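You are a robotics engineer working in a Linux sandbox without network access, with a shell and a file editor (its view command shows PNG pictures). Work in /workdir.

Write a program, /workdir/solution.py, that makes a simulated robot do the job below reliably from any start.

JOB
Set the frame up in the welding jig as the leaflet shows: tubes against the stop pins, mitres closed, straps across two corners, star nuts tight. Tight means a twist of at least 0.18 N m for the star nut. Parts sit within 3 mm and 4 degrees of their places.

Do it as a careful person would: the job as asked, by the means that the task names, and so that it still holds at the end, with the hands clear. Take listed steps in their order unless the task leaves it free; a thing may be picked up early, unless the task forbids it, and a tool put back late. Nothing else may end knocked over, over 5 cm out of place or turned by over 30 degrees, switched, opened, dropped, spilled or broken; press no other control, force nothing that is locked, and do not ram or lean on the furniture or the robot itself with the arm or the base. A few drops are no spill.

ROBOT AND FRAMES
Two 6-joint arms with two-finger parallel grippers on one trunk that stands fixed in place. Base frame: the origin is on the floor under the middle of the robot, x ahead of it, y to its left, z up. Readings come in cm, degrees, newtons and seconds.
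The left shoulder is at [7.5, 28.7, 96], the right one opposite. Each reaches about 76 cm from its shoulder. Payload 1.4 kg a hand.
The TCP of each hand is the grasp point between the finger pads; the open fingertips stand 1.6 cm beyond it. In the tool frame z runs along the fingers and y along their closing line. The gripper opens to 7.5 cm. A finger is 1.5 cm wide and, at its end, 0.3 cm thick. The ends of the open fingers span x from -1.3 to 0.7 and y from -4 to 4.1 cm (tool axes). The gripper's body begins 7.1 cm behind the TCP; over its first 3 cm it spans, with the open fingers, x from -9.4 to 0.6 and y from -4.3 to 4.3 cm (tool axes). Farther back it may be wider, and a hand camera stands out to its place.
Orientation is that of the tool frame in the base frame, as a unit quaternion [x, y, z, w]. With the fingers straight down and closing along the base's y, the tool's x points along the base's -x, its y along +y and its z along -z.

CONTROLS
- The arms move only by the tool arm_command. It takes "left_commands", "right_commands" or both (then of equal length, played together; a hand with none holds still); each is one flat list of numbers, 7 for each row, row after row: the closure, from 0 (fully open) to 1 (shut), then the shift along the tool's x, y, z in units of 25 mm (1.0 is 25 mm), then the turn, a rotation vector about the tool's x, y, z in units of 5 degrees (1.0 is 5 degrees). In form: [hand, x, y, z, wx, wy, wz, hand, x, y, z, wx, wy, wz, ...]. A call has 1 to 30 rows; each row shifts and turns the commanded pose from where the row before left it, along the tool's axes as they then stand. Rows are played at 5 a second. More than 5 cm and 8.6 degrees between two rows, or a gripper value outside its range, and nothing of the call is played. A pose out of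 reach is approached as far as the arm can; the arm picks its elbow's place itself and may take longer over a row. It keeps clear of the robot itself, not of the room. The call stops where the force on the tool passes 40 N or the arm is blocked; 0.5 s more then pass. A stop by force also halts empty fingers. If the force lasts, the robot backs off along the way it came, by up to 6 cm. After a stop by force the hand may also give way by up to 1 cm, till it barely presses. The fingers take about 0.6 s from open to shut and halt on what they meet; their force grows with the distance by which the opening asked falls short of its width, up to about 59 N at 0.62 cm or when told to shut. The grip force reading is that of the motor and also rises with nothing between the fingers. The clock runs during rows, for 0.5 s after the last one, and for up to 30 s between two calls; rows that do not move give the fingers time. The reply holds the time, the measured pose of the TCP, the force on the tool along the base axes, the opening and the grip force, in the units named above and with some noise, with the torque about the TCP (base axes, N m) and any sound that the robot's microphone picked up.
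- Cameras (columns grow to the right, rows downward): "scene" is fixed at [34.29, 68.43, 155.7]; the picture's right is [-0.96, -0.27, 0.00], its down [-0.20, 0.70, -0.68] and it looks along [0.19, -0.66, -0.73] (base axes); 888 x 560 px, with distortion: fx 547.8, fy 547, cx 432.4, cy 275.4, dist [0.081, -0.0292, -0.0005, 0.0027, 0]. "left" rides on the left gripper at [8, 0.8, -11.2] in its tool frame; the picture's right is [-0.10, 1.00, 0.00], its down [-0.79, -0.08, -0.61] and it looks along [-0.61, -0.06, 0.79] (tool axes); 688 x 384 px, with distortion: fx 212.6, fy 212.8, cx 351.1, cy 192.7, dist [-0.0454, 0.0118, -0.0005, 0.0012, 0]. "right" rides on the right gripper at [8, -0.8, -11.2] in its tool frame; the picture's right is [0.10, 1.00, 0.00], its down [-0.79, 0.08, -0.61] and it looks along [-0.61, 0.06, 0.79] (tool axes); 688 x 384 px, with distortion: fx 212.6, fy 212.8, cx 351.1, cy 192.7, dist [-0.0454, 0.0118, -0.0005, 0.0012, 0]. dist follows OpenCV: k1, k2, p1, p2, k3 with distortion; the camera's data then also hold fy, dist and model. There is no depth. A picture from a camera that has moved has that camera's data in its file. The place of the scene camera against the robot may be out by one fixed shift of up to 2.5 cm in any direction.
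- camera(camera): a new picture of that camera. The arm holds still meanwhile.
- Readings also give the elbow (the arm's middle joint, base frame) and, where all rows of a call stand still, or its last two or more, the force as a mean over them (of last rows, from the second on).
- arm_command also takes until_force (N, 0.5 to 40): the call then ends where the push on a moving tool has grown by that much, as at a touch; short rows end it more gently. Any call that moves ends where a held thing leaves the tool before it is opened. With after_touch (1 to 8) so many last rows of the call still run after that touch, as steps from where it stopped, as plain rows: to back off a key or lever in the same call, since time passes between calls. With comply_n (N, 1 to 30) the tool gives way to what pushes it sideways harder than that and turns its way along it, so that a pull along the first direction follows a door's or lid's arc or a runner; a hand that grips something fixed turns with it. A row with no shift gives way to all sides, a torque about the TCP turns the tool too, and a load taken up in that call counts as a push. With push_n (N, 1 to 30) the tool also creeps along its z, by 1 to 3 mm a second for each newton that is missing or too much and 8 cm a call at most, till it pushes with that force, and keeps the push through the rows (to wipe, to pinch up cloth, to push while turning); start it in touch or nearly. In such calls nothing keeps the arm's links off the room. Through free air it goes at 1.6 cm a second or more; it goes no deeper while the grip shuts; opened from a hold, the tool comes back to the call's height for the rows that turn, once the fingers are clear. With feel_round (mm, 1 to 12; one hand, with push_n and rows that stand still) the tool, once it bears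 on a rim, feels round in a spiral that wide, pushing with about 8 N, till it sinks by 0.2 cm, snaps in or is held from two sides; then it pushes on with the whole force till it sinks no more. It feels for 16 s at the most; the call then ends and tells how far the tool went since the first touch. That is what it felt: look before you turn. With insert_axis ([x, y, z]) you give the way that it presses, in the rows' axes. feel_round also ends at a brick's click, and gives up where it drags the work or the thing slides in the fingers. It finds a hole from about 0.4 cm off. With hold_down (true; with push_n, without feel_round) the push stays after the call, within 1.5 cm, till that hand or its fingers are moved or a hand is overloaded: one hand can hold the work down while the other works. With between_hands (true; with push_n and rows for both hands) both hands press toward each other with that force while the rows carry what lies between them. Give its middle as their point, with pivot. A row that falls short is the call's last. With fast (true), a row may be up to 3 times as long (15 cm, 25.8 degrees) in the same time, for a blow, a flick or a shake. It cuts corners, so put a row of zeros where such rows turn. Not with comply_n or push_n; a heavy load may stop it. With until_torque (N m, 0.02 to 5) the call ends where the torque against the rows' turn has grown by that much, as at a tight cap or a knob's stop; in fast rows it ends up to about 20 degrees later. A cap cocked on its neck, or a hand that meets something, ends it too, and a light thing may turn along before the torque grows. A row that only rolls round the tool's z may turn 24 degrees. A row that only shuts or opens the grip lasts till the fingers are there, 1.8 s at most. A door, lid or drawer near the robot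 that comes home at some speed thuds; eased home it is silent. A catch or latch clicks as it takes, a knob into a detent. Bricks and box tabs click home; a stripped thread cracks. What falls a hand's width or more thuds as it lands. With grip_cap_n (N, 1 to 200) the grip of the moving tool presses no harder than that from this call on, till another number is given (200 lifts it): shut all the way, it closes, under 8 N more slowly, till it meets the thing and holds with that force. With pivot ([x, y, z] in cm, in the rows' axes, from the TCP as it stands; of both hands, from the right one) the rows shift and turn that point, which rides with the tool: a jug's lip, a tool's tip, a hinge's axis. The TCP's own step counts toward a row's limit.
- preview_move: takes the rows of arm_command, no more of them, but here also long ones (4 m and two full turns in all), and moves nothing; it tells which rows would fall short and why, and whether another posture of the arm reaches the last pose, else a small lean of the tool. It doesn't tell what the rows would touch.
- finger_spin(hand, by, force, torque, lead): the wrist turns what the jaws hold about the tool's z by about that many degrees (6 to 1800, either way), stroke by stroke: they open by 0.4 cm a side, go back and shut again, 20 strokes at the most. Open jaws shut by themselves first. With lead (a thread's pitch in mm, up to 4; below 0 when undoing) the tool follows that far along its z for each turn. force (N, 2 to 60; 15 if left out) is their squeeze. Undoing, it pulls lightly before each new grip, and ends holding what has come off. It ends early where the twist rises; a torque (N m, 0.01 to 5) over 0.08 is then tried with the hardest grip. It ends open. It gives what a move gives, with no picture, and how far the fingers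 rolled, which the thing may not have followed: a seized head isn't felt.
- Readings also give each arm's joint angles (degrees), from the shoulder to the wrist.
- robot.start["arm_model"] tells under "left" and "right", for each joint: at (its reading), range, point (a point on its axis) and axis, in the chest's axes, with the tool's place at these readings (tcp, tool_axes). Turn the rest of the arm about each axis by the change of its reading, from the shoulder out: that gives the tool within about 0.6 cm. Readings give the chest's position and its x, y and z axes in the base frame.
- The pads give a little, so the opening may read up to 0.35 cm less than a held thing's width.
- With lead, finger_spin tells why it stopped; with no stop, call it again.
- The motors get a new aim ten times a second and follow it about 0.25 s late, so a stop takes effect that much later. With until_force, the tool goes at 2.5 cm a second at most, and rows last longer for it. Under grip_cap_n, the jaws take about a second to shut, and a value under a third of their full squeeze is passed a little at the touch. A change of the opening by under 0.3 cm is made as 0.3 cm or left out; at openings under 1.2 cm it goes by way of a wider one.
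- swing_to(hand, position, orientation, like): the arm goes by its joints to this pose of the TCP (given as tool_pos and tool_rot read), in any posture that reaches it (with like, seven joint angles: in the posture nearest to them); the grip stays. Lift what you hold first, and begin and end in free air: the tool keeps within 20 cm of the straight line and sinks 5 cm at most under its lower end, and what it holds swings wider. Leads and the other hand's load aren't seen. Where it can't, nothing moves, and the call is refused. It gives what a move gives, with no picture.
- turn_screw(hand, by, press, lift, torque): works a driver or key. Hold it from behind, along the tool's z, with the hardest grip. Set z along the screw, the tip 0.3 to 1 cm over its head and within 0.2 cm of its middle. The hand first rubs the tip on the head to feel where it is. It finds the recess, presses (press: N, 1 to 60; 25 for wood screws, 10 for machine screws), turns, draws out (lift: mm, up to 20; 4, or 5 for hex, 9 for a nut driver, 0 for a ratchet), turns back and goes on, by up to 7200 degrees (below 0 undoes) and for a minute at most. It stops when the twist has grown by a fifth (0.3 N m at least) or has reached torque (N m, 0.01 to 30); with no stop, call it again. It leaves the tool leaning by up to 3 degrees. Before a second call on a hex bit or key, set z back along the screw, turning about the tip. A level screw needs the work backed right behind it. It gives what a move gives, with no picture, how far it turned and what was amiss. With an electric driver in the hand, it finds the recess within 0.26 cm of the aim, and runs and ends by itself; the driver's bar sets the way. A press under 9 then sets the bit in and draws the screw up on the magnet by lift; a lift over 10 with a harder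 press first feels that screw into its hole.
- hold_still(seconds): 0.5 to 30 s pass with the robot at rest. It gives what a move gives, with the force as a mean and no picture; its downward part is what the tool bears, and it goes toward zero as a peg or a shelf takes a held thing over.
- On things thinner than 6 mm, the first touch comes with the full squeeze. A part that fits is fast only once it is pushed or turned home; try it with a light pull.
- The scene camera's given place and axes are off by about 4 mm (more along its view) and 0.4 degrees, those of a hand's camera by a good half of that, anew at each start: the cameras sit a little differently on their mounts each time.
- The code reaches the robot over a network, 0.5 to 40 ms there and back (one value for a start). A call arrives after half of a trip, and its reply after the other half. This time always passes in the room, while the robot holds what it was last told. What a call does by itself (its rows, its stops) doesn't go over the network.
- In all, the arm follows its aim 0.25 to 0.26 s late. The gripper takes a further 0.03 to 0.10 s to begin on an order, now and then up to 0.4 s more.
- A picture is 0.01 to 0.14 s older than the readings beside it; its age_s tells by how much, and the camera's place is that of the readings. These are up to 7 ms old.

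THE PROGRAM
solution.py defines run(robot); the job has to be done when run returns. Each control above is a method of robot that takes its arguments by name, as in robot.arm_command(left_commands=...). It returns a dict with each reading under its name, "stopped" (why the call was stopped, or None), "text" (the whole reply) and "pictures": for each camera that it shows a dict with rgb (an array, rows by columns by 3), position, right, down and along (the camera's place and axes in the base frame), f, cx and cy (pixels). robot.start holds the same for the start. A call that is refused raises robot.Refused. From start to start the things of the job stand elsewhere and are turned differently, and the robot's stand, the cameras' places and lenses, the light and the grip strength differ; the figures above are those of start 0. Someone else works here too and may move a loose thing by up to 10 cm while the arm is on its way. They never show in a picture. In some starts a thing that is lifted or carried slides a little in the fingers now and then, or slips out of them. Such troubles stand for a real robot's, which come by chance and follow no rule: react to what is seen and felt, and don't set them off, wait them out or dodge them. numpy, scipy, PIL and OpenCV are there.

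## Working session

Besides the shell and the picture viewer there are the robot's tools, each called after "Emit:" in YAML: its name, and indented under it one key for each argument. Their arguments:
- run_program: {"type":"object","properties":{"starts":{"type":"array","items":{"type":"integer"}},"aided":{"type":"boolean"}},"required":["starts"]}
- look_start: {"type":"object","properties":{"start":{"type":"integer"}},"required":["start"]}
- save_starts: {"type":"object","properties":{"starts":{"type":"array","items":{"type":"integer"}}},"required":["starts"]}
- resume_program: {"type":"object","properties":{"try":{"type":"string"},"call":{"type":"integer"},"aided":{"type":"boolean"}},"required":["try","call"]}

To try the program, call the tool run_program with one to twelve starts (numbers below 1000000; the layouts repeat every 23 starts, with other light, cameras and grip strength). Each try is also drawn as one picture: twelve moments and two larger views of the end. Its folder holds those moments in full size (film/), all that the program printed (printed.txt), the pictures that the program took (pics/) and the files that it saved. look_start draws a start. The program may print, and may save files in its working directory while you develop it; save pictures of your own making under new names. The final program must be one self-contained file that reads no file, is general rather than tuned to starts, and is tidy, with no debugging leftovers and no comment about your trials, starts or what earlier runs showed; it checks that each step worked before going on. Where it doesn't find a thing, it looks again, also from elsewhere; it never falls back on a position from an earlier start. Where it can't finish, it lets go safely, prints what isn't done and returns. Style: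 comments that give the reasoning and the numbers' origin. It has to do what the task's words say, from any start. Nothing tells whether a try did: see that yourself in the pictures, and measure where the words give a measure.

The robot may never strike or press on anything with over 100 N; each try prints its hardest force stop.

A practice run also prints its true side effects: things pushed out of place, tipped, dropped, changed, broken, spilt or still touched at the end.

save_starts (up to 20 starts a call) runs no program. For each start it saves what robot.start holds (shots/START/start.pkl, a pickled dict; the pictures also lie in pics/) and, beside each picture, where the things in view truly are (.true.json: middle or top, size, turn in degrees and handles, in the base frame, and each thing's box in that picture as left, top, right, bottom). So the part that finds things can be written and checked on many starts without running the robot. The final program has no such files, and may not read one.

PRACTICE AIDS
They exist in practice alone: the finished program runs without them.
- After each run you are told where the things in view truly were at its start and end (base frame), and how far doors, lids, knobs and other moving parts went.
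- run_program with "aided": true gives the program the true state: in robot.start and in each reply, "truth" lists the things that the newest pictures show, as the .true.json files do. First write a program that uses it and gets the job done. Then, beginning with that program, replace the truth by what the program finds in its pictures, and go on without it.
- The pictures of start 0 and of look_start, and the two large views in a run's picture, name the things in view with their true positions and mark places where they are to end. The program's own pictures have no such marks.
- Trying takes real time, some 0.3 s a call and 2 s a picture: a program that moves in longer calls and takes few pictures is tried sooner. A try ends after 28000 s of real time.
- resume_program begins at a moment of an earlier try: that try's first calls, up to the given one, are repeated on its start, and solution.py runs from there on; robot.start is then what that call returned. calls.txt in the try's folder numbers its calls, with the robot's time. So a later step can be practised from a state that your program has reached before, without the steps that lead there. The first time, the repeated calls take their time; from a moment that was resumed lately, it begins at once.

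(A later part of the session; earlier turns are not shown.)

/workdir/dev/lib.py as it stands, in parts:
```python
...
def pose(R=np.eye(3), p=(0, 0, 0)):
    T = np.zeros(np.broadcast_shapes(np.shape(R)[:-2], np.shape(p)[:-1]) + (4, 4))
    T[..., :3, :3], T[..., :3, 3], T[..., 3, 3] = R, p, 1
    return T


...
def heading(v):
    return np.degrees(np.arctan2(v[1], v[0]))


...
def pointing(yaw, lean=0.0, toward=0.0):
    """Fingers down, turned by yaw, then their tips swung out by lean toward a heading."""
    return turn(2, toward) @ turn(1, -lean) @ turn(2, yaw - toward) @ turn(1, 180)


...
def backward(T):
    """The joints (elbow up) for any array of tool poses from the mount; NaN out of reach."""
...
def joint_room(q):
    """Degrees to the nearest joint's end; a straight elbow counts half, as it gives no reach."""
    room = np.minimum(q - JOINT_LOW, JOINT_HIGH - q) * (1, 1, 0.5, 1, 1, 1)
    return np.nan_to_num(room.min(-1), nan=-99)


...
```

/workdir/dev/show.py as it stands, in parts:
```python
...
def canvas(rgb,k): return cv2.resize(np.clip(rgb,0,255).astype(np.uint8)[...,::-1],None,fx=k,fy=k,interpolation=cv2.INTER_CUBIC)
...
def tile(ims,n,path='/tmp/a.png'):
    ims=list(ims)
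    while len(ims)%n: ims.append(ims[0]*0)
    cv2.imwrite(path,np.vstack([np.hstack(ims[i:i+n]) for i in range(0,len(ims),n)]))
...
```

```bash
cd /workdir; cat src/30_arm.py; cat dev/e4.py; cat dev/show.py; cat dev/a10.py
```

```text
# ---------------------------------------------------------------- the arms

# Link lengths and the elbow's built-in bend, from robot.start["arm_model"].  Joints here
# are: swivel, shoulder, elbow, wrist pitch, wrist yaw and roll, signed alike for both arms.
SHOULDER_OUT, UPPER_ARM, FOREARM, WRIST_LINK, ELBOW_BEND = 2.0, 26.4, 25.22, 7.4, 13.77
WRIST = np.array([-4.4, 0.0, -16.63])       # where yaw and roll axes cross, in the tool's frame
JOINT_LOW = np.array([-140, -85, ELBOW_BEND, -88, -88, -118])
JOINT_HIGH = np.array([140, 118, 175, 88, 88, 118])
# A moving joint trails its aim by its friction over its stiffness (measured, degrees).
TRAIL = np.array([0.26, 0.75, 0.52, 0.36, 0.38, 0.44])
FULL_OPENING = 7.5

# What the readings miss, as mean and spread of each unknown: the mount's shift and tilt,
# the joints' zero points, their sag under gravity, the gears' play, the camera's seat, and
# a remainder in each joint that lasts only while the posture does.
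MOUNT, ZERO, SAG, PLAY, SEAT, REST = (slice(0, 6), slice(6, 12), slice(12, 16), slice(16, 22),
                                      slice(22, 28), slice(28, 34))
ERROR_MEAN = np.r_[np.zeros(12), 0.3, 0.2, 0.6, -0.4, 0.18, 0.05, 0.03, 0.02, 0.06, 0.05, np.zeros(12)]
ERROR_SPREAD = np.r_[3, 3, 1.5, 1, 1, 4, 0.3, 1, 1, 3, 3, 3, 0.3, 0.4, 0.4, 0.3, 0.05, [0.03] * 5,
                     [0.25] * 3, [0.25] * 3, 0.06, 0.06, 0.08, 0.1, 0.1, 0.1]


def forward(q):
    """The tool's pose from the arm's mount, by the joints' readings."""
    swivel, shoulder, elbow, pitch, yaw, roll = q
    slopes_ = np.array([shoulder, shoulder + elbow - ELBOW_BEND, shoulder + elbow + pitch]) * DEG
    links = np.array([UPPER_ARM, FOREARM, WRIST_LINK])
    plane = turn(2, swivel)
    R = plane @ turn(1, shoulder + elbow + pitch) @ turn(0, yaw) @ turn(2, roll)
    return pose(R, plane @ (SHOULDER_OUT + links @ np.sin(slopes_), 0, links @ np.cos(slopes_)) - R @ WRIST)


def backward(T):
    """The joints (elbow up) for any array of tool poses from the mount; NaN out of reach."""
    R = T[..., :3, :3]
    wrist = T[..., :3, 3] + R @ WRIST
    swivel = np.degrees(np.arctan2(wrist[..., 1], wrist[..., 0]))
    M = turn(2, -swivel) @ R
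    slope = np.arctan2(M[..., 0, 2], M[..., 2, 2]) % (2 * np.pi)
    out = norm(wrist[..., :2]) - SHOULDER_OUT - WRIST_LINK * np.sin(slope)
    high = wrist[..., 2] - WRIST_LINK * np.cos(slope)
    cosine = (out ** 2 + high ** 2 - UPPER_ARM ** 2 - FOREARM ** 2) / (2 * UPPER_ARM * FOREARM)
    bend = np.arccos(np.where(abs(cosine) <= 1, cosine, np.nan))
    shoulder = np.arctan2(out, high) - np.arctan2(FOREARM * np.sin(bend), UPPER_ARM + FOREARM * cosine)
    elbow = bend + ELBOW_BEND * DEG
    return np.stack([swivel * DEG, shoulder, elbow, slope - shoulder - elbow,
                     -np.arcsin(np.clip(M[..., 1, 2], -1, 1)), np.arctan2(M[..., 1, 0], M[..., 1, 1])], -1) / DEG


def joint_room(q):
    """Degrees to the nearest joint's end; a straight elbow counts half, as it gives no reach."""
    room = np.minimum(q - JOINT_LOW, JOINT_HIGH - q) * (1, 1, 0.5, 1, 1, 1)
    return np.nan_to_num(room.min(-1), nan=-99)


class Arm:
    """One arm with its hand and camera, and a Kalman filter of what its readings miss."""

    def __init__(self, robot, side):
        self.robot, self.side = robot, side
        self.sign = 1 if side == "left" else -1
        model = robot.start["arm_model"][side]
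        self.mount = pose(p=(*model["point"][0][:2], robot.start["chest position"][2]))
        self.opening = self.asked = FULL_OPENING
        self.note(robot.start)
        axes = Rotation.from_matrix(np.array(model["tool_axes"]).T).as_matrix()
        self.camera = inverse(pose(axes, robot.start[side + "_tool_pos"])) @ View(robot.start["pictures"][side]).T
        self.base = self.mount                   # the mount in the jig's frame, once that is found
        self.errors, self.spread = ERROR_MEAN.copy(), np.diag(ERROR_SPREAD ** 2)
        self.slack = np.zeros(6)                 # on which flank of its gear each joint lies, -1 to 1
        self.q_seen = self.q
        self.aim = None                          # the commanded pose, where it is known

    # ---- readings and the model

    def note(self, reply):
        """Takes in a reply.  The joints read to 0.1 degree only; the tool's place refines them."""
        j = reply[self.side + "_joint angles"]
        q = np.array([-self.sign * j[0], j[1], j[3], j[4], -self.sign * (j[5] - 90), -self.sign * j[6]])
        place = np.array(reply[self.side + "_tool_pos"]) - self.mount[:3, 3]
        miss, J = slopes(lambda s: forward(q + s)[:3, 3] - place, 6)
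        self.q = q - np.linalg.solve(J.T @ J + 0.1 * np.eye(6), J.T @ miss)
        self.opening, self.reply = reply[self.side + "_opening"], reply
        return reply

    def bent(self, q, errors):
        """What the joints truly are beyond their readings q."""
        upper, fore, hand = np.sin(np.radians([q[..., 1], q[..., 1] + q[..., 2] - ELBOW_BEND, q[..., 1:4].sum(-1)]))
        none = np.zeros_like(upper)
        weight = np.stack([none, upper + 0.6 * fore + 0.1 * hand, fore + 0.2 * hand, hand,
                           np.sin(q[..., 4] * DEG), none], -1)
        return errors[ZERO] + errors[REST] + weight * np.r_[0, errors[SAG], 0] - errors[PLAY] * self.slack

    def tool(self, q=None, errors=None):
        """The tool's true pose at the readings q, or now."""
        q, errors = self.q if q is None else q, self.errors if errors is None else errors
        return nudged(self.base, errors[MOUNT]) @ forward(q + self.bent(q, errors))

    def lens(self, errors=None):
        """The camera's true pose in the tool's frame."""
        return nudged(self.camera, (self.errors if errors is None else errors)[SEAT])

    def joints(self, T):
        """The readings at which the tool truly is at T (any array of poses)."""
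        true = backward(inverse(nudged(self.base, self.errors[MOUNT])) @ T)
        return true - self.bent(true - self.errors[ZERO], self.errors)

    def picture(self):
        view = View(self.robot.camera(camera=self.side)["pictures"][self.side])
        # The camera's place is given more finely than the joints are.
        read = inverse(self.mount) @ view.T @ inverse(self.camera)
        miss, J = slopes(lambda s: gap(read, forward(self.q + s)), 6)
        self.q = self.q - np.linalg.solve(J.T @ J + 0.003 * np.eye(6), J.T @ miss)
        view.T = self.tool() @ self.lens()
        view.free = hand_mask(view, self.lens(), self.opening)
        return view

    def learn(self, view, holes):
        """Corrects the view's pose and the arm's model by the holes; says whether any were seen."""
        keep = np.ones(len(self.errors))
        keep[REST] = np.exp(-norm(self.q - self.q_seen) / 15 - 0.3)
        self.q_seen = self.q
        self.errors = ERROR_MEAN + keep * (self.errors - ERROR_MEAN)
        self.spread = self.spread * np.outer(keep, keep) + np.diag((1 - keep ** 2) * ERROR_SPREAD ** 2)
        view.T = expected = self.tool() @ self.lens()
        _, H = slopes(lambda s: gap(expected, self.tool(errors=self.errors + s) @ self.lens(self.errors + s)),
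                      len(self.errors))
        doubt = H @ self.spread @ H.T
        info = sight_plate(view, holes, doubt)
        if info is not None:
            gain = self.spread @ H.T @ inverse(doubt)
            self.errors = self.errors + gain @ gap(expected, view.T)
            self.spread = self.spread - gain @ (doubt - inverse(inverse(doubt) + info)) @ gain.T
        view.tool = view.T @ inverse(self.lens())
        return info is not None

    def anchor(self, view):
        """Finds the plate anywhere in a view and takes its frame from then on; says whether it did."""
        T = search_plate(view, TABLE_GUESS + PLATE_TOP)
        if T is None:
            return False
        # The mount stands upright, so only the place and the heading are taken over.
        seen = view.T @ inverse(T)
        self.base = inverse(flat(seen[0, 3], seen[1, 3], TABLE_GUESS, heading(seen[:3, 0]))) @ self.mount
        return self.learn(view, HOLES)

    # ---- moving

    def swing(self, q):
        """Goes to the readings q through free air, which also fixes the commanded pose anew."""
        T = self.mount @ forward(q)
        s = -self.sign
        like = [s * q[0], q[1], 0, q[2], q[3], 90 + s * q[4], s * q[5]]
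        before = self.q
        try:
            reply = self.note(self.robot.swing_to(
                hand=self.side, position=T[:3, 3].tolist(), like=[float(a) for a in like],
                orientation=Rotation.from_matrix(T[:3, :3]).as_quat().tolist()))
        except self.robot.Refused as refusal:
            raise Trouble(f"the {self.side} arm may not swing there: {refusal}")
        self.slack = np.clip(self.slack + (self.q - before) / 0.2, -1, 1)
        self.aim = None if reply["stopped"] else forward(q)

    def send(self, aims, openings=None, **options):
        """Plays joint aims as rows, five a second."""
        if self.aim is None:
            self.aim = forward(self.q)
        openings = np.broadcast_to(self.asked if openings is None else openings, len(aims))
        rows = []
        for q, opening in zip(aims, openings):
            step = inverse(self.aim) @ forward(q)
            # Rows count to two decimals; rounding here keeps the commanded pose known exactly.
            row = np.round(gap(pose(), step) / (2.5, 2.5, 2.5, 5, 5, 5), 2)
            self.aim = self.aim @ nudged(pose(), row * (2.5, 2.5, 2.5, 5, 5, 5))
            rows.append([round(1 - opening / FULL_OPENING, 2), *row])
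        self.asked = openings[-1]
        for first in range(0, len(rows), 30):
            try:
                reply = self.note(self.robot.arm_command(
                    **{self.side + "_commands": np.ravel(rows[first:first + 30]).tolist()}, **options))
            except self.robot.Refused as refusal:
                self.aim = None
                raise Trouble(f"the {self.side} arm refused a move: {refusal}")
            if reply["stopped"]:
                self.aim = None
                raise Trouble(f"the {self.side} arm was stopped: {reply['stopped']}")

    def follow(self, path, openings=None, rest=True):
        """Leads the joints along a path of readings, aiming ahead of each by what it trails."""
        path = np.array(path)
        if joint_room(path).min() < 0.5:
            raise Trouble(f"the {self.side} arm cannot reach there")
        before, lead, aims = self.q, np.zeros(6), []
        passed = self.q.copy()
        for q in path:
            moves = abs(q - passed) > 0.04
            lead = np.where(moves, np.sign(q - passed), lead)
            self.slack = np.clip(self.slack + (q - before) / 0.2, -1, 1)
            passed, before = np.where(moves, q, passed), q
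            aims.append(q + lead * TRAIL)
        if rest:        # a row to arrive, then the aim goes back to where friction holds both ways
            aims += [aims[-1], path[-1]]
        self.send(np.clip(aims, JOINT_LOW + 0.3, JOINT_HIGH - 0.3), openings)

    def glide(self, T, speed=8.0):
        """Moves the tool straight to T at about speed cm/s, easing in and out."""
        start = self.tool()
        step = gap(start, T)
        count = int(np.ceil(max(norm(step[:3]) / (speed / 5), norm(step[3:]) / 4.0, 1)))
        share = np.arange(1, count + 1) / count
        share = 0.5 * share + 0.5 * share ** 2 * (3 - 2 * share)
        self.follow(self.joints(np.array([nudged(start, s * step) for s in share])))

    def settle(self, T, within=0.08, point=(0, 0, 0), tries=6):
        """Corrects till a point of the tool is that near to where T has it; height counts half."""
        for _ in range(tries):
            now = self.tool()
            miss = (apply(T, point) - apply(now, point)) * (1, 1, 0.5)
            if norm(miss) < within and norm(gap(now, T)[3:]) < 1.0:
                return True
            # Each joint that moves stops a little at random, so the fewest are moved that help.
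            _, J = slopes(lambda s: np.r_[apply(self.tool(self.q + s), point) * (1, 1, 0.5),
                                          0.08 * gap(now, self.tool(self.q + s))[3:]], 6)
            want = np.r_[miss, 0.08 * gap(now, T)[3:]]
            best = None
            for chosen in (np.array([n >> j & 1 for j in range(6)], bool) for n in range(1, 64)):
                step = np.zeros(6)
                step[chosen] = np.linalg.solve(J[:, chosen].T @ J[:, chosen] + 0.002 * np.eye(chosen.sum()),
                                               J[:, chosen].T @ want)
                cost = norm(J @ step - want) ** 2 + ((0.1 * norm(J.T)[chosen]) ** 2).sum()
                if best is None or cost < best[0]:
                    best = cost, step
            step = best[1]
            flank = np.where(abs(step) > 0.04, np.sign(step), self.slack)
            self.follow([self.q + step + (flank - self.slack) * self.errors[PLAY]])
        return False

    def grip(self, opening):
        """Opens or shuts the fingers to this width while the arm stands; returns the width read."""
        self.send([self.q], opening)
        return self.opening


import pickle
def viewpoint(arm, target, distance, roll=0.0, off=14.0):
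    origin = nudged(arm.base, arm.errors[MOUNT])[:3, 3]
    az = heading(np.subtract(target, origin))
    for lean in np.arange(0, 70, 3.0):
        R = pointing(az + roll, lean, az)
        T = pose(R, target - R @ (arm.camera[:3, 3] + distance * np.array([-np.sin(off * DEG), 0, np.cos(off * DEG)])))
        if joint_room(arm.joints(T)) > 4:
            return T
def run(robot):
    np.set_printoptions(suppress=True,precision=2,linewidth=200)
    arms={s:Arm(robot,s) for s in ('left','right')}; log=[]
    truth={}
    for t in robot.start['truth']: truth[(t['name'],tuple(t['centre']))]=t
    class Spy:
        def __init__(s): s.start=robot.start; s.Refused=robot.Refused
        def __getattr__(s,k): return getattr(robot,k)
        def camera(s,camera):
            r=robot.camera(camera=camera); s.last=r['pictures'][camera]
            for t in r.get('truth',[]): truth[(t['name'],tuple(t['centre']))]=t
            return r
    spy=Spy()
    for a in arms.values(): a.robot=spy
    def look(a,tag,first=False):
        v=a.picture(); T0=a.tool(); ok=a.anchor(v) if first else a.learn(v,HOLES)
        if not first: print(tag,a.side,ok,getattr(v,'holes',0),gap(T0,v.tool))
        log.append(dict(tag=tag,side=a.side,pic=spy.last,T=v.T,lens=a.lens(),opening=a.opening,ok=ok)); return ok
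    park=lambda a:a.swing(np.array([a.sign*45,5,92,75,0,0.]))
    for a in arms.values(): park(a)
    for side,a in arms.items():
        a.swing(a.joints(viewpoint(a,np.array([46,10,76.]),42)))
        if not look(a,'anchor',True): print('NO ANCHOR'); return
        for d,roll,p in ((26,60,(0,0,2.7)),(26,-60,(0,0,2.7))):
            T=viewpoint(a,np.array(p)+(0,4*a.sign,0),d,roll,22)
            a.swing(a.joints(T)); look(a,'calib')
        for p in ((-2,30*a.sign,0),(12,28*a.sign,0)):
            a.swing(a.joints(viewpoint(a,np.array(p,float),40))); look(a,'survey')
        W=nudged(a.base,a.errors[MOUNT])@inverse(shifted(a.mount,(0.9*a.sign,-0.3,0)))
        for (name,c),t in list(truth.items()):
            if ('tube' in name)!=(side=='left') or 'holder' in name or 'gear' in name or 'leaflet' in name: continue
            p=apply(W,c); o=W[:3,3]+W[:3,:3]@a.mount[:3,3]; az=heading(p-o); best=None
            for lean in np.arange(0,60,4.):
                for yaw in ([az,az+40,az-40] if 'pin' in name or 'nut' in name else [t['yaw']+heading(W[:3,0])+k for k in (0,180)]):
                    R=pointing(yaw,lean,az); T=pose(R,p-R@(0,0,7.0))
                    if best is None and joint_room(a.joints(T))>3 and T[2,3]>5.5: best=T
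            if best is None: print('no reach',name,c); continue
            high=shifted(best,(0,0,5))
            if joint_room(a.joints(high))<1: high=viewpoint(a,p,32)
            a.swing(a.joints(high)); a.glide(best); look(a,name); a.glide(high)
        log.append(dict(tag='W',side=side,W=W))
        park(a)
    if GEOM:
        l,r=arms['left'],arms['right']
        for yaw,op in ((0,7.5),(0,2.5),(60,2.5),(-90,2.5),(-90,7.5),(-140,2.5)):
            T=pose(pointing(yaw),(-8,8,14))
            if joint_room(l.joints(T))<2: print('skip',yaw); continue
            l.swing(l.joints(T)); l.grip(op); look(l,'own')
            c=apply(l.tool(),(-2,0,-4)); R=pointing(60,40,60); U=pose(R,c-R@(r.camera[:3,3]+30*np.array([-.35,0,.94])))
            R=pointing(65,60,65); U=pose(R,c-R@(r.camera[:3,3]+28*np.array([-.35,0,.94])))
            print(U[:3,3],r.joints(U))
            r.swing(r.joints(U)); look(r,'other'); log[-1].update(tool=l.tool(),op=l.opening); park(r)
        l.grip(0); look(l,'own'); l.grip(1.2); look(l,'own');l.grip(4); look(l,'own')
    pickle.dump((truth,log),open('log.pkl','wb'))
from lib import *
import pickle
np.set_printoptions(suppress=True,precision=2,linewidth=200)
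def canvas(rgb,k): return cv2.resize(np.clip(rgb,0,255).astype(np.uint8)[...,::-1],None,fx=k,fy=k,interpolation=cv2.INTER_CUBIC)
def dots(im,uv,k,col=(0,255,0),r=1):
    for u,v in uv.reshape(-1,2):
        if abs(u)<2000 and abs(v)<2000: cv2.circle(im,(int(((u+.5)*k-.5)*16),int(((v+.5)*k-.5)*16)),int(r*16),col,-1,cv2.LINE_AA,4)
def tile(ims,n,path='/tmp/a.png'):
    ims=list(ims)
    while len(ims)%n: ims.append(ims[0]*0)
    cv2.imwrite(path,np.vstack([np.hstack(ims[i:i+n]) for i in range(0,len(ims),n)]))
def mkview(e):
    v=View(e['pic']); v.T=e['T']; v.free=hand_mask(v,e['lens'],e['opening']); v.tool=v.T@inverse(e['lens']); return v
from show import *
from scipy.optimize import least_squares
from scipy.sparse import lil_matrix
Z=np.array([1.6,0,-2,-4,-6.]); 
def outline(B,Tk,xf=0.6):
    P=[];O=[];A=[]
    for s in (1,-1):
        z=np.linspace(1.1,-5,22); t=np.interp(-z,-Z,Tk); p=np.c_[0*z+xf,s*(3.75+t),z]; P.append(p); A.append(unit(np.gradient(p,axis=0))); O.append(np.tile((0,s,0.),(22,1)))
        z=np.linspace(1.3,-2,14); b=np.interp(-z,-Z,B); p=np.c_[b,0*z+s*3.75,z]; P.append(p); A.append(unit(np.gradient(p,axis=0))); O.append(np.tile((0,-s,0.),(14,1)))
    return [np.vstack(a) for a in (P,O,A)]
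B=np.array([-.45,-1.45,-3.4,-6,-9.3]); Tk=np.array([.3,.55,1.0,1.6,2.15])
V=[]
for side in ('left','right'):
    for st in range(40):
        s=pickle.load(open(f'../shots/{st}/start.pkl','rb'))
        class F: start=s
        v=View(s['pictures'][side]); v.T=Arm(F,side).camera; v.seat=np.zeros(6); v.lg=np.log(v.grey+20); V.append(v)
prior=np.diag(1/np.array([.25]*3+[.25]*3)**2)
for it,reach in enumerate((7,4,3,2,2,2,2)):
    P,O,A=outline(B,Tk); M=[]
    for v in V:
        T=nudged(v.T,v.seat); f,n,r=find_edges(v,v.grey,P,O,A,reach,T)
        m,J=slopes(lambda s:((v.project(P,nudged(v.T,v.seat+s))-f)*n).sum(1),6)
        st,info,w=robust_step(m,J,np.clip(r/3-.5,0,1),prior,v.seat,reach/2.5); v.seat=v.seat+st; v.obs=(f,n,w); v.sd=np.sqrt(np.diag(inverse(info+prior)))
    S=np.array([v.seat for v in V]); mean=S.mean(0)
    if it>0:
        def res(x):
            P=outline(B+np.r_[x[:3],0,0],Tk+x[3:])[0]
            return np.concatenate([((v.project(P,nudged(v.T,v.seat-mean))-v.obs[0])*v.obs[1]).sum(1)*np.sqrt(v.obs[2]) for v in V]+[x*3])
        R=least_squares(res,np.zeros(8)); B=B+np.r_[R.x[:3],0,0]; Tk=Tk+R.x[3:]
        print(mean,S.std(0),B,Tk,np.sqrt(np.mean(R.fun**2)))
for i in (0,23,7,40,63,47): print(i,V[i].seat,V[i].sd)
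```

View /workdir/start0/pics/000_scene.png

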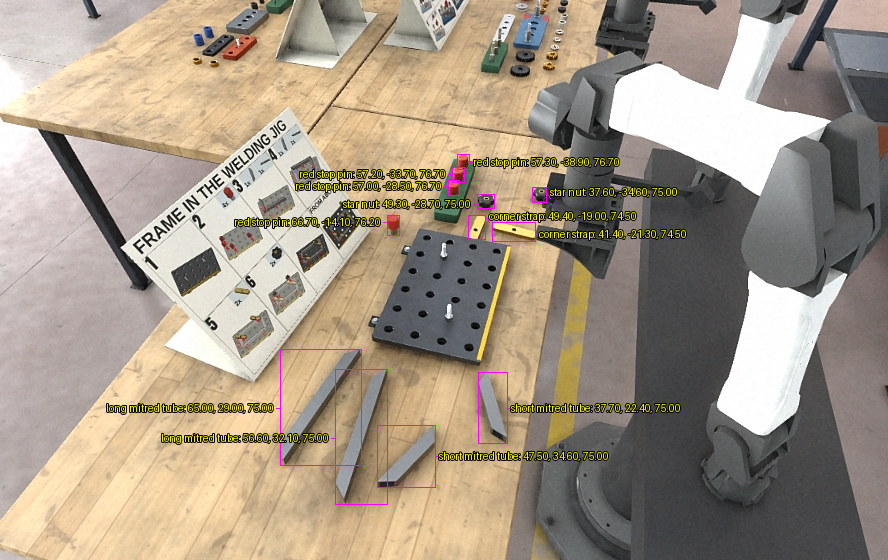

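```bash
cd /workdir; ls runs/008_start7 runs/008_start7/pics; cat runs/008_start7/printed.txt; python3 - <<'E'
import json
for t in json.load(open('shots/0/pics/000_scene.true.json')): print(t)
E
```

```text
runs/008_start7:
calls.txt
film
film.png
log.pkl
pics
printed.txt
solution.py

runs/008_start7/pics:
000_left.json
000_left.png
000_right.json
000_right.png
000_scene.json
000_scene.png
004_left.json
004_left.png
007_left.json
007_left.png
009_left.json
009_left.png
011_left.json
011_left.png
013_left.json
013_left.png
017_left.json
017_left.png
021_left.json
021_left.png
026_left.json
026_left.png
031_left.json
031_left.png
036_right.json
036_right.png
038_right.json
038_right.png
040_right.json
040_right.png
042_right.json
042_right.png
045_right.json
045_right.png
048_right.json
048_right.png
053_right.json
053_right.png
058_right.json
058_right.png
063_right.json
063_right.png
068_right.json
068_right.png
073_right.json
073_right.png
078_right.json
078_right.png
083_right.json
083_right.png
089_left.json
089_left.png
091_right.json
091_right.png
096_left.json
096_left.png
098_right.json
098_right.png
103_left.json
103_left.png
105_right.json
105_right.png
110_left.json
110_left.png
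112_right.json
112_right.png
117_left.json
117_left.png
119_right.json
119_right.png
122_left.json
122_left.png
125_left.json
125_left.png
127_left.json
127_left.png
calib left True 17 [-0.74  0.84 -0.32  0.18 -0.01  0.55]
calib left True 14 [-0.05 -0.36  0.02  0.04 -0.04 -0.15]
survey left True 15 [ 0.25  0.2  -0.05 -0.1   0.15  0.25]
survey left True 9 [ 0.08 -0.22 -0.15 -0.15  0.2  -0.28]
long mitred tube left True 3 [-0.07  0.12 -0.05  0.13  0.06  0.06]
long mitred tube left False 0 [ 0.03  0.01  0.01  0.03 -0.07  0.02]
short mitred tube left False 0 [ 0.  0.  0.  0. -0.  0.]
short mitred tube left True 14 [ 0.06 -0.15  0.02 -0.34  0.17 -0.13]
calib right True 20 [ 0.26 -0.57 -0.03 -0.45 -0.04 -0.48]
calib right True 19 [ 0.14  0.06  0.07  0.09  0.08 -0.02]
survey right True 20 [ 0.86 -0.02  0.53 -0.4  -0.77 -0.47]
survey right True 22 [ 0.35  0.47  1.2   0.96 -1.33  0.21]
red stop pin right True 20 [-0.58 -0.21 -1.26 -1.1   1.5  -0.1 ]
red stop pin right False 0 [ 0.18  0.01  0.34  0.23 -0.48 -0.01]
red stop pin right True 21 [-0.41 -0.09 -0.3  -0.24  0.81  0.25]
red stop pin right True 15 [-0.12 -0.05 -0.13 -0.11  0.13  0.11]
corner strap right True 7 [ 0.21  0.21  0.01  0.44 -0.37 -0.07]
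corner strap right True 11 [ 0.08  0.06  0.   -0.02 -0.09 -0.05]
star nut right True 17 [ 0.13 -0.13 -0.12 -0.3   0.37 -0.18]
star nut right True 19 [ 0.08  0.13 -0.04  0.19 -0.07  0.13]
own left True 18 [ 0.03 -0.07  0.03 -0.04 -0.07 -0.13]
[-12.87  -4.54  24.47] [ 51.03  27.    89.14   5.57 -12.7   -7.86]
other right True 6 [ 0.07 -0.02 -0.08 -0.13  0.05 -0.08]
own left True 16 [-0.01  0.03 -0.01  0.06  0.03  0.04]
[-12.77  -4.57  24.28] [ 50.94  27.07  89.43   5.22 -12.86  -7.9 ]
other right True 6 [-0.01  0.05  0.04  0.03 -0.02  0.06]
own left True 13 [ 0.02 -0.04  0.07 -0.1  -0.04 -0.  ]
[-13.74  -2.87  23.66] [ 53.22  28.97  88.05   4.48 -10.84  -6.68]
other right True 6 [ 0.01  0.01 -0.01 -0.04  0.    0.  ]
own left True 16 [ 0.09  0.02 -0.01  0.14 -0.1   0.04]
[-14.67  -5.99  23.46] [ 51.75  22.73  97.91   1.05 -12.11  -7.42]
other right True 6 [ 0.   -0.01 -0.06 -0.09  0.06 -0.01]
own left True 15 [-0.   -0.02 -0.   -0.02 -0.   -0.02]
[-14.66  -6.1   23.51] [ 51.64  22.48  98.1    1.01 -12.22  -7.47]
other right True 6 [-0.    0.02  0.01 -0.    0.01  0.02]
skip -140
own left True 14 [-0.   -0.02  0.   -0.03  0.01 -0.01]
own left True 13 [-0.   -0.02  0.   -0.02  0.   -0.02]
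own left True 15 [ 0.02  0.01 -0.    0.03 -0.04 -0.01]
time_s
things
```

```bash
cd /workdir; python3 - <<'E'
import json
for t in json.load(open('shots/0/pics/000_scene.true.json'))['things']: print(t)
E
cd dev; python3 - <<'E'
from show import *
truth,log=pickle.load(open('../runs/008_start7/log.pkl','rb'))
for i,e in enumerate(log): print(i,e['tag'],e['side'])
ims=[canvas(log[i]['pic']['rgb'],1) for i in (3,5,7,13,15,17,19,21)]
tile(ims,2)
E
```

```text
{'name': 'red stop pin', 'centre': [66.7, -14.1, 76.2], 'size': [2.5, 2.5, 4.4], 'yaw': -127.0, 'tilt': 0, 'foot_top_z': [74.0, 78.5], 'box': [387, 215, 399, 235]}
{'name': 'red stop pin', 'centre': [57.0, -28.5, 76.7], 'size': [2.5, 2.5, 4.4], 'yaw': -88.0, 'tilt': 0, 'foot_top_z': [74.5, 79.0], 'box': [448, 180, 459, 195]}
{'name': 'red stop pin', 'centre': [57.2, -33.7, 76.7], 'size': [2.5, 2.5, 4.4], 'yaw': -88.0, 'tilt': 0, 'foot_top_z': [74.5, 79.0], 'box': [452, 167, 464, 182]}
{'name': 'red stop pin', 'centre': [57.3, -38.9, 76.7], 'size': [2.5, 2.5, 4.4], 'yaw': -88.0, 'tilt': 0, 'foot_top_z': [74.5, 79.0], 'box': [457, 154, 469, 169]}
{'name': 'long mitred tube', 'centre': [65.0, 29.0, 75.0], 'size': [22.3, 2.0, 2.0], 'yaw': -100.0, 'tilt': 0, 'foot_top_z': [74.0, 76.0], 'box': [280, 349, 361, 465]}
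{'name': 'long mitred tube', 'centre': [56.6, 32.1, 75.0], 'size': [22.3, 2.0, 2.0], 'yaw': -87.0, 'tilt': 0, 'foot_top_z': [74.0, 76.0], 'box': [335, 369, 387, 504]}
{'name': 'short mitred tube', 'centre': [47.5, 34.6, 75.0], 'size': [12.3, 2.0, 2.0], 'yaw': 63.0, 'tilt': 0, 'foot_top_z': [74.0, 76.0], 'box': [377, 425, 435, 487]}
{'name': 'short mitred tube', 'centre': [37.7, 22.4, 75.0], 'size': [12.3, 2.0, 2.0], 'yaw': -64.0, 'tilt': 0, 'foot_top_z': [74.0, 76.0], 'box': [478, 372, 507, 443]}
{'name': 'corner strap', 'centre': [41.4, -21.3, 74.5], 'size': [9.8, 2.2, 1.0], 'yaw': 174.0, 'tilt': 0, 'foot_top_z': [74.0, 75.0], 'box': [492, 222, 535, 241]}
{'name': 'corner strap', 'centre': [49.4, -19.0, 74.5], 'size': [9.8, 2.2, 1.0], 'yaw': -93.0, 'tilt': 0, 'foot_top_z': [74.0, 75.0], 'box': [468, 215, 485, 239]}
{'name': 'star nut', 'centre': [37.6, -34.6, 75.0], 'size': [3.8, 3.8, 2.1], 'yaw': 10.0, 'tilt': 0, 'foot_top_z': [74.0, 76.1], 'box': [532, 187, 546, 202]}
{'name': 'star nut', 'centre': [49.3, -28.7, 75.0], 'size': [3.8, 3.8, 2.1], 'yaw': 119.0, 'tilt': 0, 'foot_top_z': [74.0, 76.1], 'box': [477, 194, 494, 208]}
0 anchor left
1 calib left
2 calib left
3 survey left
4 survey left
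5 long mitred tube left
6 long mitred tube left
7 short mitred tube left
8 short mitred tube left
9 W left
10 anchor right
11 calib right
12 calib right
13 survey right
14 survey right
15 red stop pin right
16 red stop pin right
17 red stop pin right
18 red stop pin right
19 corner strap right
20 corner strap right
21 star nut right
22 star nut right
23 W right
24 own left
25 other right
26 own left
27 other right
28 own left
29 other right
30 own left
31 other right
32 own left
33 other right
34 own left
35 own left
36 own left
```

View /tmp/a.png

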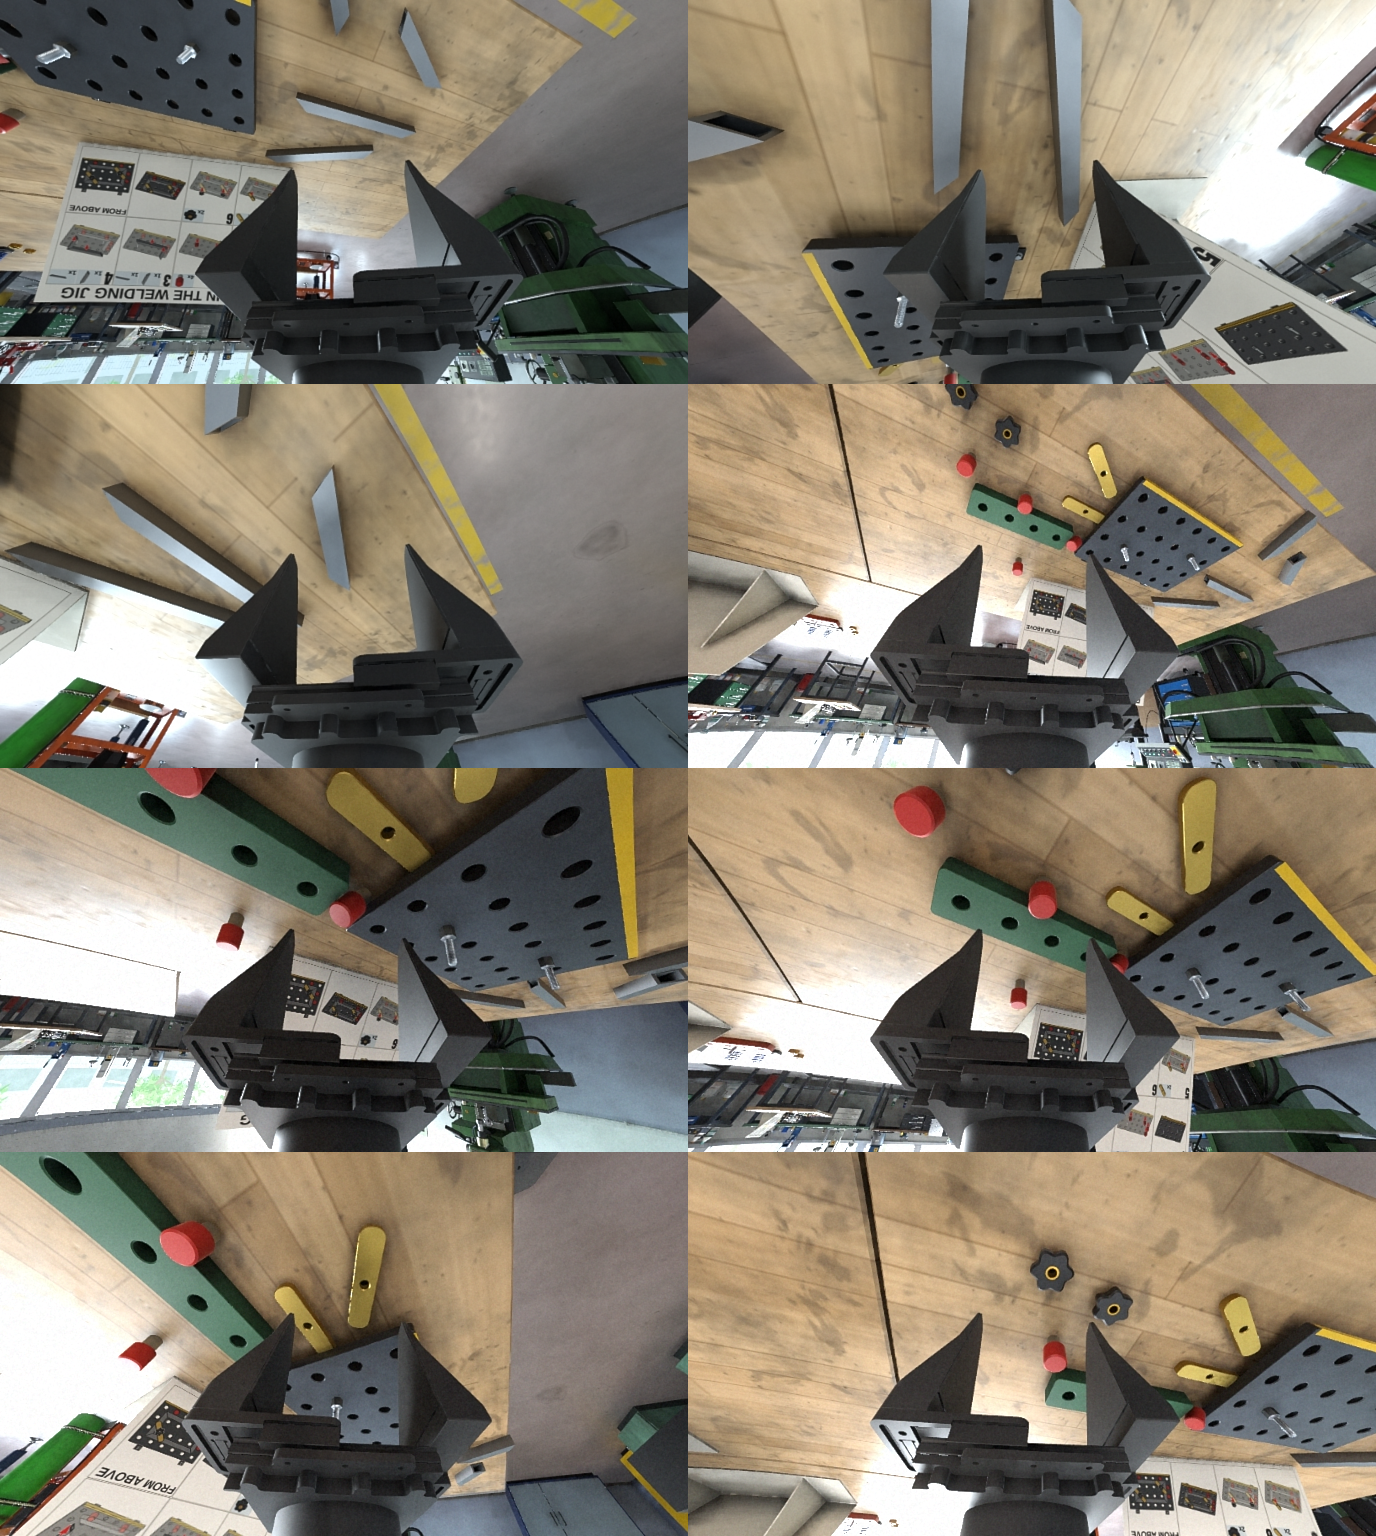

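```bash
cd /workdir/dev; cat > b1.py <<'E'
from show import *
import json,glob
def minlean(p,side,z):
    m=np.array([6,30 if side=='left' else -30,96.]); az=heading(p-m)
    for lean in np.arange(0,80,2.):
        T=pose(pointing(az,lean,az),np.r_[p[:2],z]-m)
        if joint_room(backward(T))>3: return lean
    return 99
for L in range(23):
    th={}
    for st in (L,L+23):
        for f in glob.glob(f'../shots/{st}/pics/*.true.json'):
            for t in json.load(open(f))['things']: th[(t['name'],tuple(t['centre']))]=t
    s=f'{L:2d} '
    for k in ('pin','long','short','strap','nut'):
        s+=' |'+k[0]+' '
        for (n,c),t in th.items():
            if k in n:
                s+=f"({c[0]:.0f},{c[1]:.0f}"+(f",{c[2]-74:.1f}" if k=='pin' else '')+(f",t{t['tilt']}" if t['tilt'] else '')+(f",y{t['yaw']:.0f}" if t['tilt'] or k=='long' else '')+f":{minlean(np.array(c),'left' if k in('long','short') else 'right',c[2]+1):.0f})"
    print(s)
E
python3 b1.py
```

```text
 0  |p (67,-14,2.2:34)(57,-28,2.7:6)(57,-34,2.7:8)(57,-39,2.7:8)(57,-31,1.2:6) |l (65,29,y-100:24)(57,32,y-87:4) |s (48,35:0)(38,22:0) |s (41,-21:0)(49,-19:0) |n (38,-35:0)(49,-29:0)
 1  |p (56,-14,1.2,t90,y-1:8)(60,-25,2.7:12)(60,-30,2.7:12)(51,-40,2.2:0)(60,-27,1.2:12) |l (65,36,y82:26)(59,37,y-94:12) |s (46,49:0)(39,25:0) |s (39,-12:0)(46,-20:0) |n (35,-29:0)(45,-30:0)
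 2  |p (62,-0,2.2:36)(60,-14,1.2,t90,y85:18)(56,-25,2.2:4)(49,-33,2.2:0)(53,-11,1.2:4) |l (60,48,y-62:22)(51,49,y96:0) |s (40,53:0)(45,33:0) |s (38,-6:0)(45,-10:0) |n (37,-25:0)(35,-15:0)
 3  |p (68,2,2.2:52)(62,-3,2.2:34)(49,-32,2.2:0)(54,-18,1.2:0)(62,-16,2.2:22) |l (62,38,y-117:20)(47,42,y-105:0) |s (34,46:0)(36,33:0) |s (40,-13:0)(46,-14:0) |n (40,-24:0)(46,-23:0)
 4  |p (65,-9,2.2:34)(61,-17,1.2,t90,y-94:18)(60,-27,2.2:14)(63,-35,2.2:22)(54,-18,1.2:0) |l (67,43,y-113:32)(52,39,y-88:0) |s (37,42:0)(37,32:0) |s (34,-14:0)(43,-11:0) |n (38,-33:0)(43,-20:0)
 5  |p (61,-6,2.2:28)(62,-13,2.2:22)(61,-20,2.2:18)(55,-37,2.2:2)(54,-18,1.2:0) |l (59,37,y-117:12)(50,42,y-89:0) |s (32,49:0)(40,35:0) |s (32,-3:0)(39,-15:0) |n (46,-32:0)(44,-21:0)
 6  |p (60,4,1.2,t90,y-117:34)(62,-0,1.2,t90,y83:34)(65,-0,2.2:42)(63,-9,2.2:30) |l (57,51,y-101:16)(49,53,y-86:2) |s (39,56:0)(41,43:0) |s (38,-8:0)(48,-3:2) |n (33,-18:0)(41,-17:0)
 7  |p (58,4,2.2,t35,y-141:32)(70,-4,2.2:52)(54,-10,2.2:8)(52,-20,2.2:0) |l (63,48,y-69:28)(53,53,y-90:8) |s (40,57:0)(36,44:0) |s (44,0:0)(51,2:16) |n (44,-23:0)(45,-16:0)
 8  |p (53,-13,1.2,t90,y174:4)(52,-18,1.2,t90,y-65:0)(69,-27,2.2:36)(66,-38,2.2:28) |l (63,32,y-93:20)(58,38,y-95:8) |s (42,50:0)(40,24:0) |s (38,-13:0)(48,-13:0) |n (40,-22:0)(52,-29:0)
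 9  |p (63,11,2.2:56)(54,-6,2.7:12)(46,-16,2.2:0)(69,-16,2.2:40)(54,-8,1.2:8) |l (66,50,y-81:36)(54,54,y-74:14) |s (43,56:0)(43,38:0) |s (37,-5:0)(45,-0:0) |n (46,-10:0)(44,-27:0)
10  |p (54,-6,2.2:12)(62,-12,2.2:26)(47,-14,2.2:0)(69,-20,2.2:36)(54,-18,1.2:0) |l (67,39,y77:32)(57,42,y-106:10) |s (48,46:0)(35,32:0) |s (38,-20:0)(35,-4:0) |n (37,-33:0)(45,-33:0)
11  |p (59,9,2.2:44)(63,0,2.2:38)(48,-6,2.7:2)(58,-8,2.2:20) |l (60,54,y155:24)(45,52,y-92:0)(52,-68,y-90:99) |s (31,62:0)(36,49:0) |s (30,8:0)(41,0:0) |n (29,-6:0)(42,-11:0)
12  |p (59,0,2.2:30)(63,-5,2.2:32)(63,-11,2.2:28)(66,-24,2.2:28)(54,-18,1.2:0) |l (65,35,y-70:26)(53,40,y-95:0) |s (39,46:0)(39,35:0) |s (32,-11:0)(38,-10:0) |n (46,-8:0)(35,-21:0)
13  |p (49,-7,1.2,t90,y106:0)(58,-11,2.7:16)(59,-16,2.7:16)(67,-28,2.2:30)(58,-14,1.2:14) |l (63,37,y132:20)(51,42,y-90:0) |s (43,47:0)(38,38:0) |s (32,-6:0)(42,-5:0) |n (31,-22:0)(42,-15:0)
14  |p (61,1,2.2:34)(63,-6,2.2:32)(68,-4,2.2:44)(56,-26,2.2:4)(54,-8,1.2:8) |l (56,46,y-82:8)(49,50,y-90:0) |s (35,60:0)(39,47:0) |s (37,-1:0)(46,-0:2) |n (46,-23:0)(42,-12:0)
15  |p (60,14,2.2:50)(48,-3,2.7:4)(48,-8,2.7:0)(60,1,2.2:32)(48,-6,1.2:0) |l (61,54,y-62:26)(47,59,y-94:4)(52,-68,y-90:99) |s (34,64:0)(31,48:0) |s (30,7:0)(40,-2:0) |n (30,-10:0)(39,-13:0)
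16  |p (55,-6,2.2:14)(59,-14,2.2:16)(73,-19,2.2:46)(49,-31,2.2:0)(54,-18,1.2:0) |l (61,38,y126:18)(49,38,y-94:0) |s (39,54:0)(36,34:0) |s (32,-6:0)(44,-10:0) |n (34,-27:0)(41,-26:0)
17  |p (65,-3,2.2:38)(59,2,2.2:32)(61,-19,2.2:18)(50,-25,2.2:0) |l (63,56,y-147:32)(49,49,y-87:0) |s (39,61:0)(39,42:0) |s (39,-1:0)(47,2:8) |n (34,-12:0)(43,-9:0)
18  |p (58,-10,2.7:18)(59,-15,2.7:16)(40,-25,2.2:0)(51,-22,2.2:0)(59,-18,1.2:14) |l (67,40,y97:30)(54,37,y-78:0) |s (44,44:0)(39,28:0) |s (37,-14:0)(48,-13:0) |n (33,-31:0)(43,-37:0)
19  |p (61,6,2.2:40)(54,-10,2.7:8)(60,-10,2.2:22)(72,-22,2.2:44)(54,-13,1.2:4) |l (61,46,y128:22)(50,45,y-92:0) |s (38,52:0)(42,41:0) |s (35,-9:0)(43,-8:0) |n (39,-20:0)(46,-27:0)
20  |p (54,-6,2.3,t27,y37:12)(54,-16,2.7:4)(54,-21,2.7:0)(47,-36,2.2:0)(54,-18,1.2:0) |l (64,28,y135:22)(52,40,y-94:0) |s (45,45:0)(41,33:0) |s (35,-11:0)(43,-9:0) |n (37,-29:0)(46,-19:0)
21  |p (66,-5,2.2:40)(63,-14,2.2:26)(48,-25,2.2:0)(63,-34,2.2:20) |l (63,33,y-110:20)(54,42,y-82:0) |s (35,53:0)(43,39:0) |s (33,-3:0)(41,-10:0) |n (32,-16:0)(40,-32:0)
22  |p (50,-10,1.2,t90,y-46:0)(58,-16,2.7:14)(69,-20,2.2:36)(66,-26,2.2:28) |l (71,27,y64:40)(57,38,y-71:8) |s (41,43:0)(43,30:0) |s (42,-8:0)(53,-14:2) |n (56,-33:4)(38,-18:0)
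```

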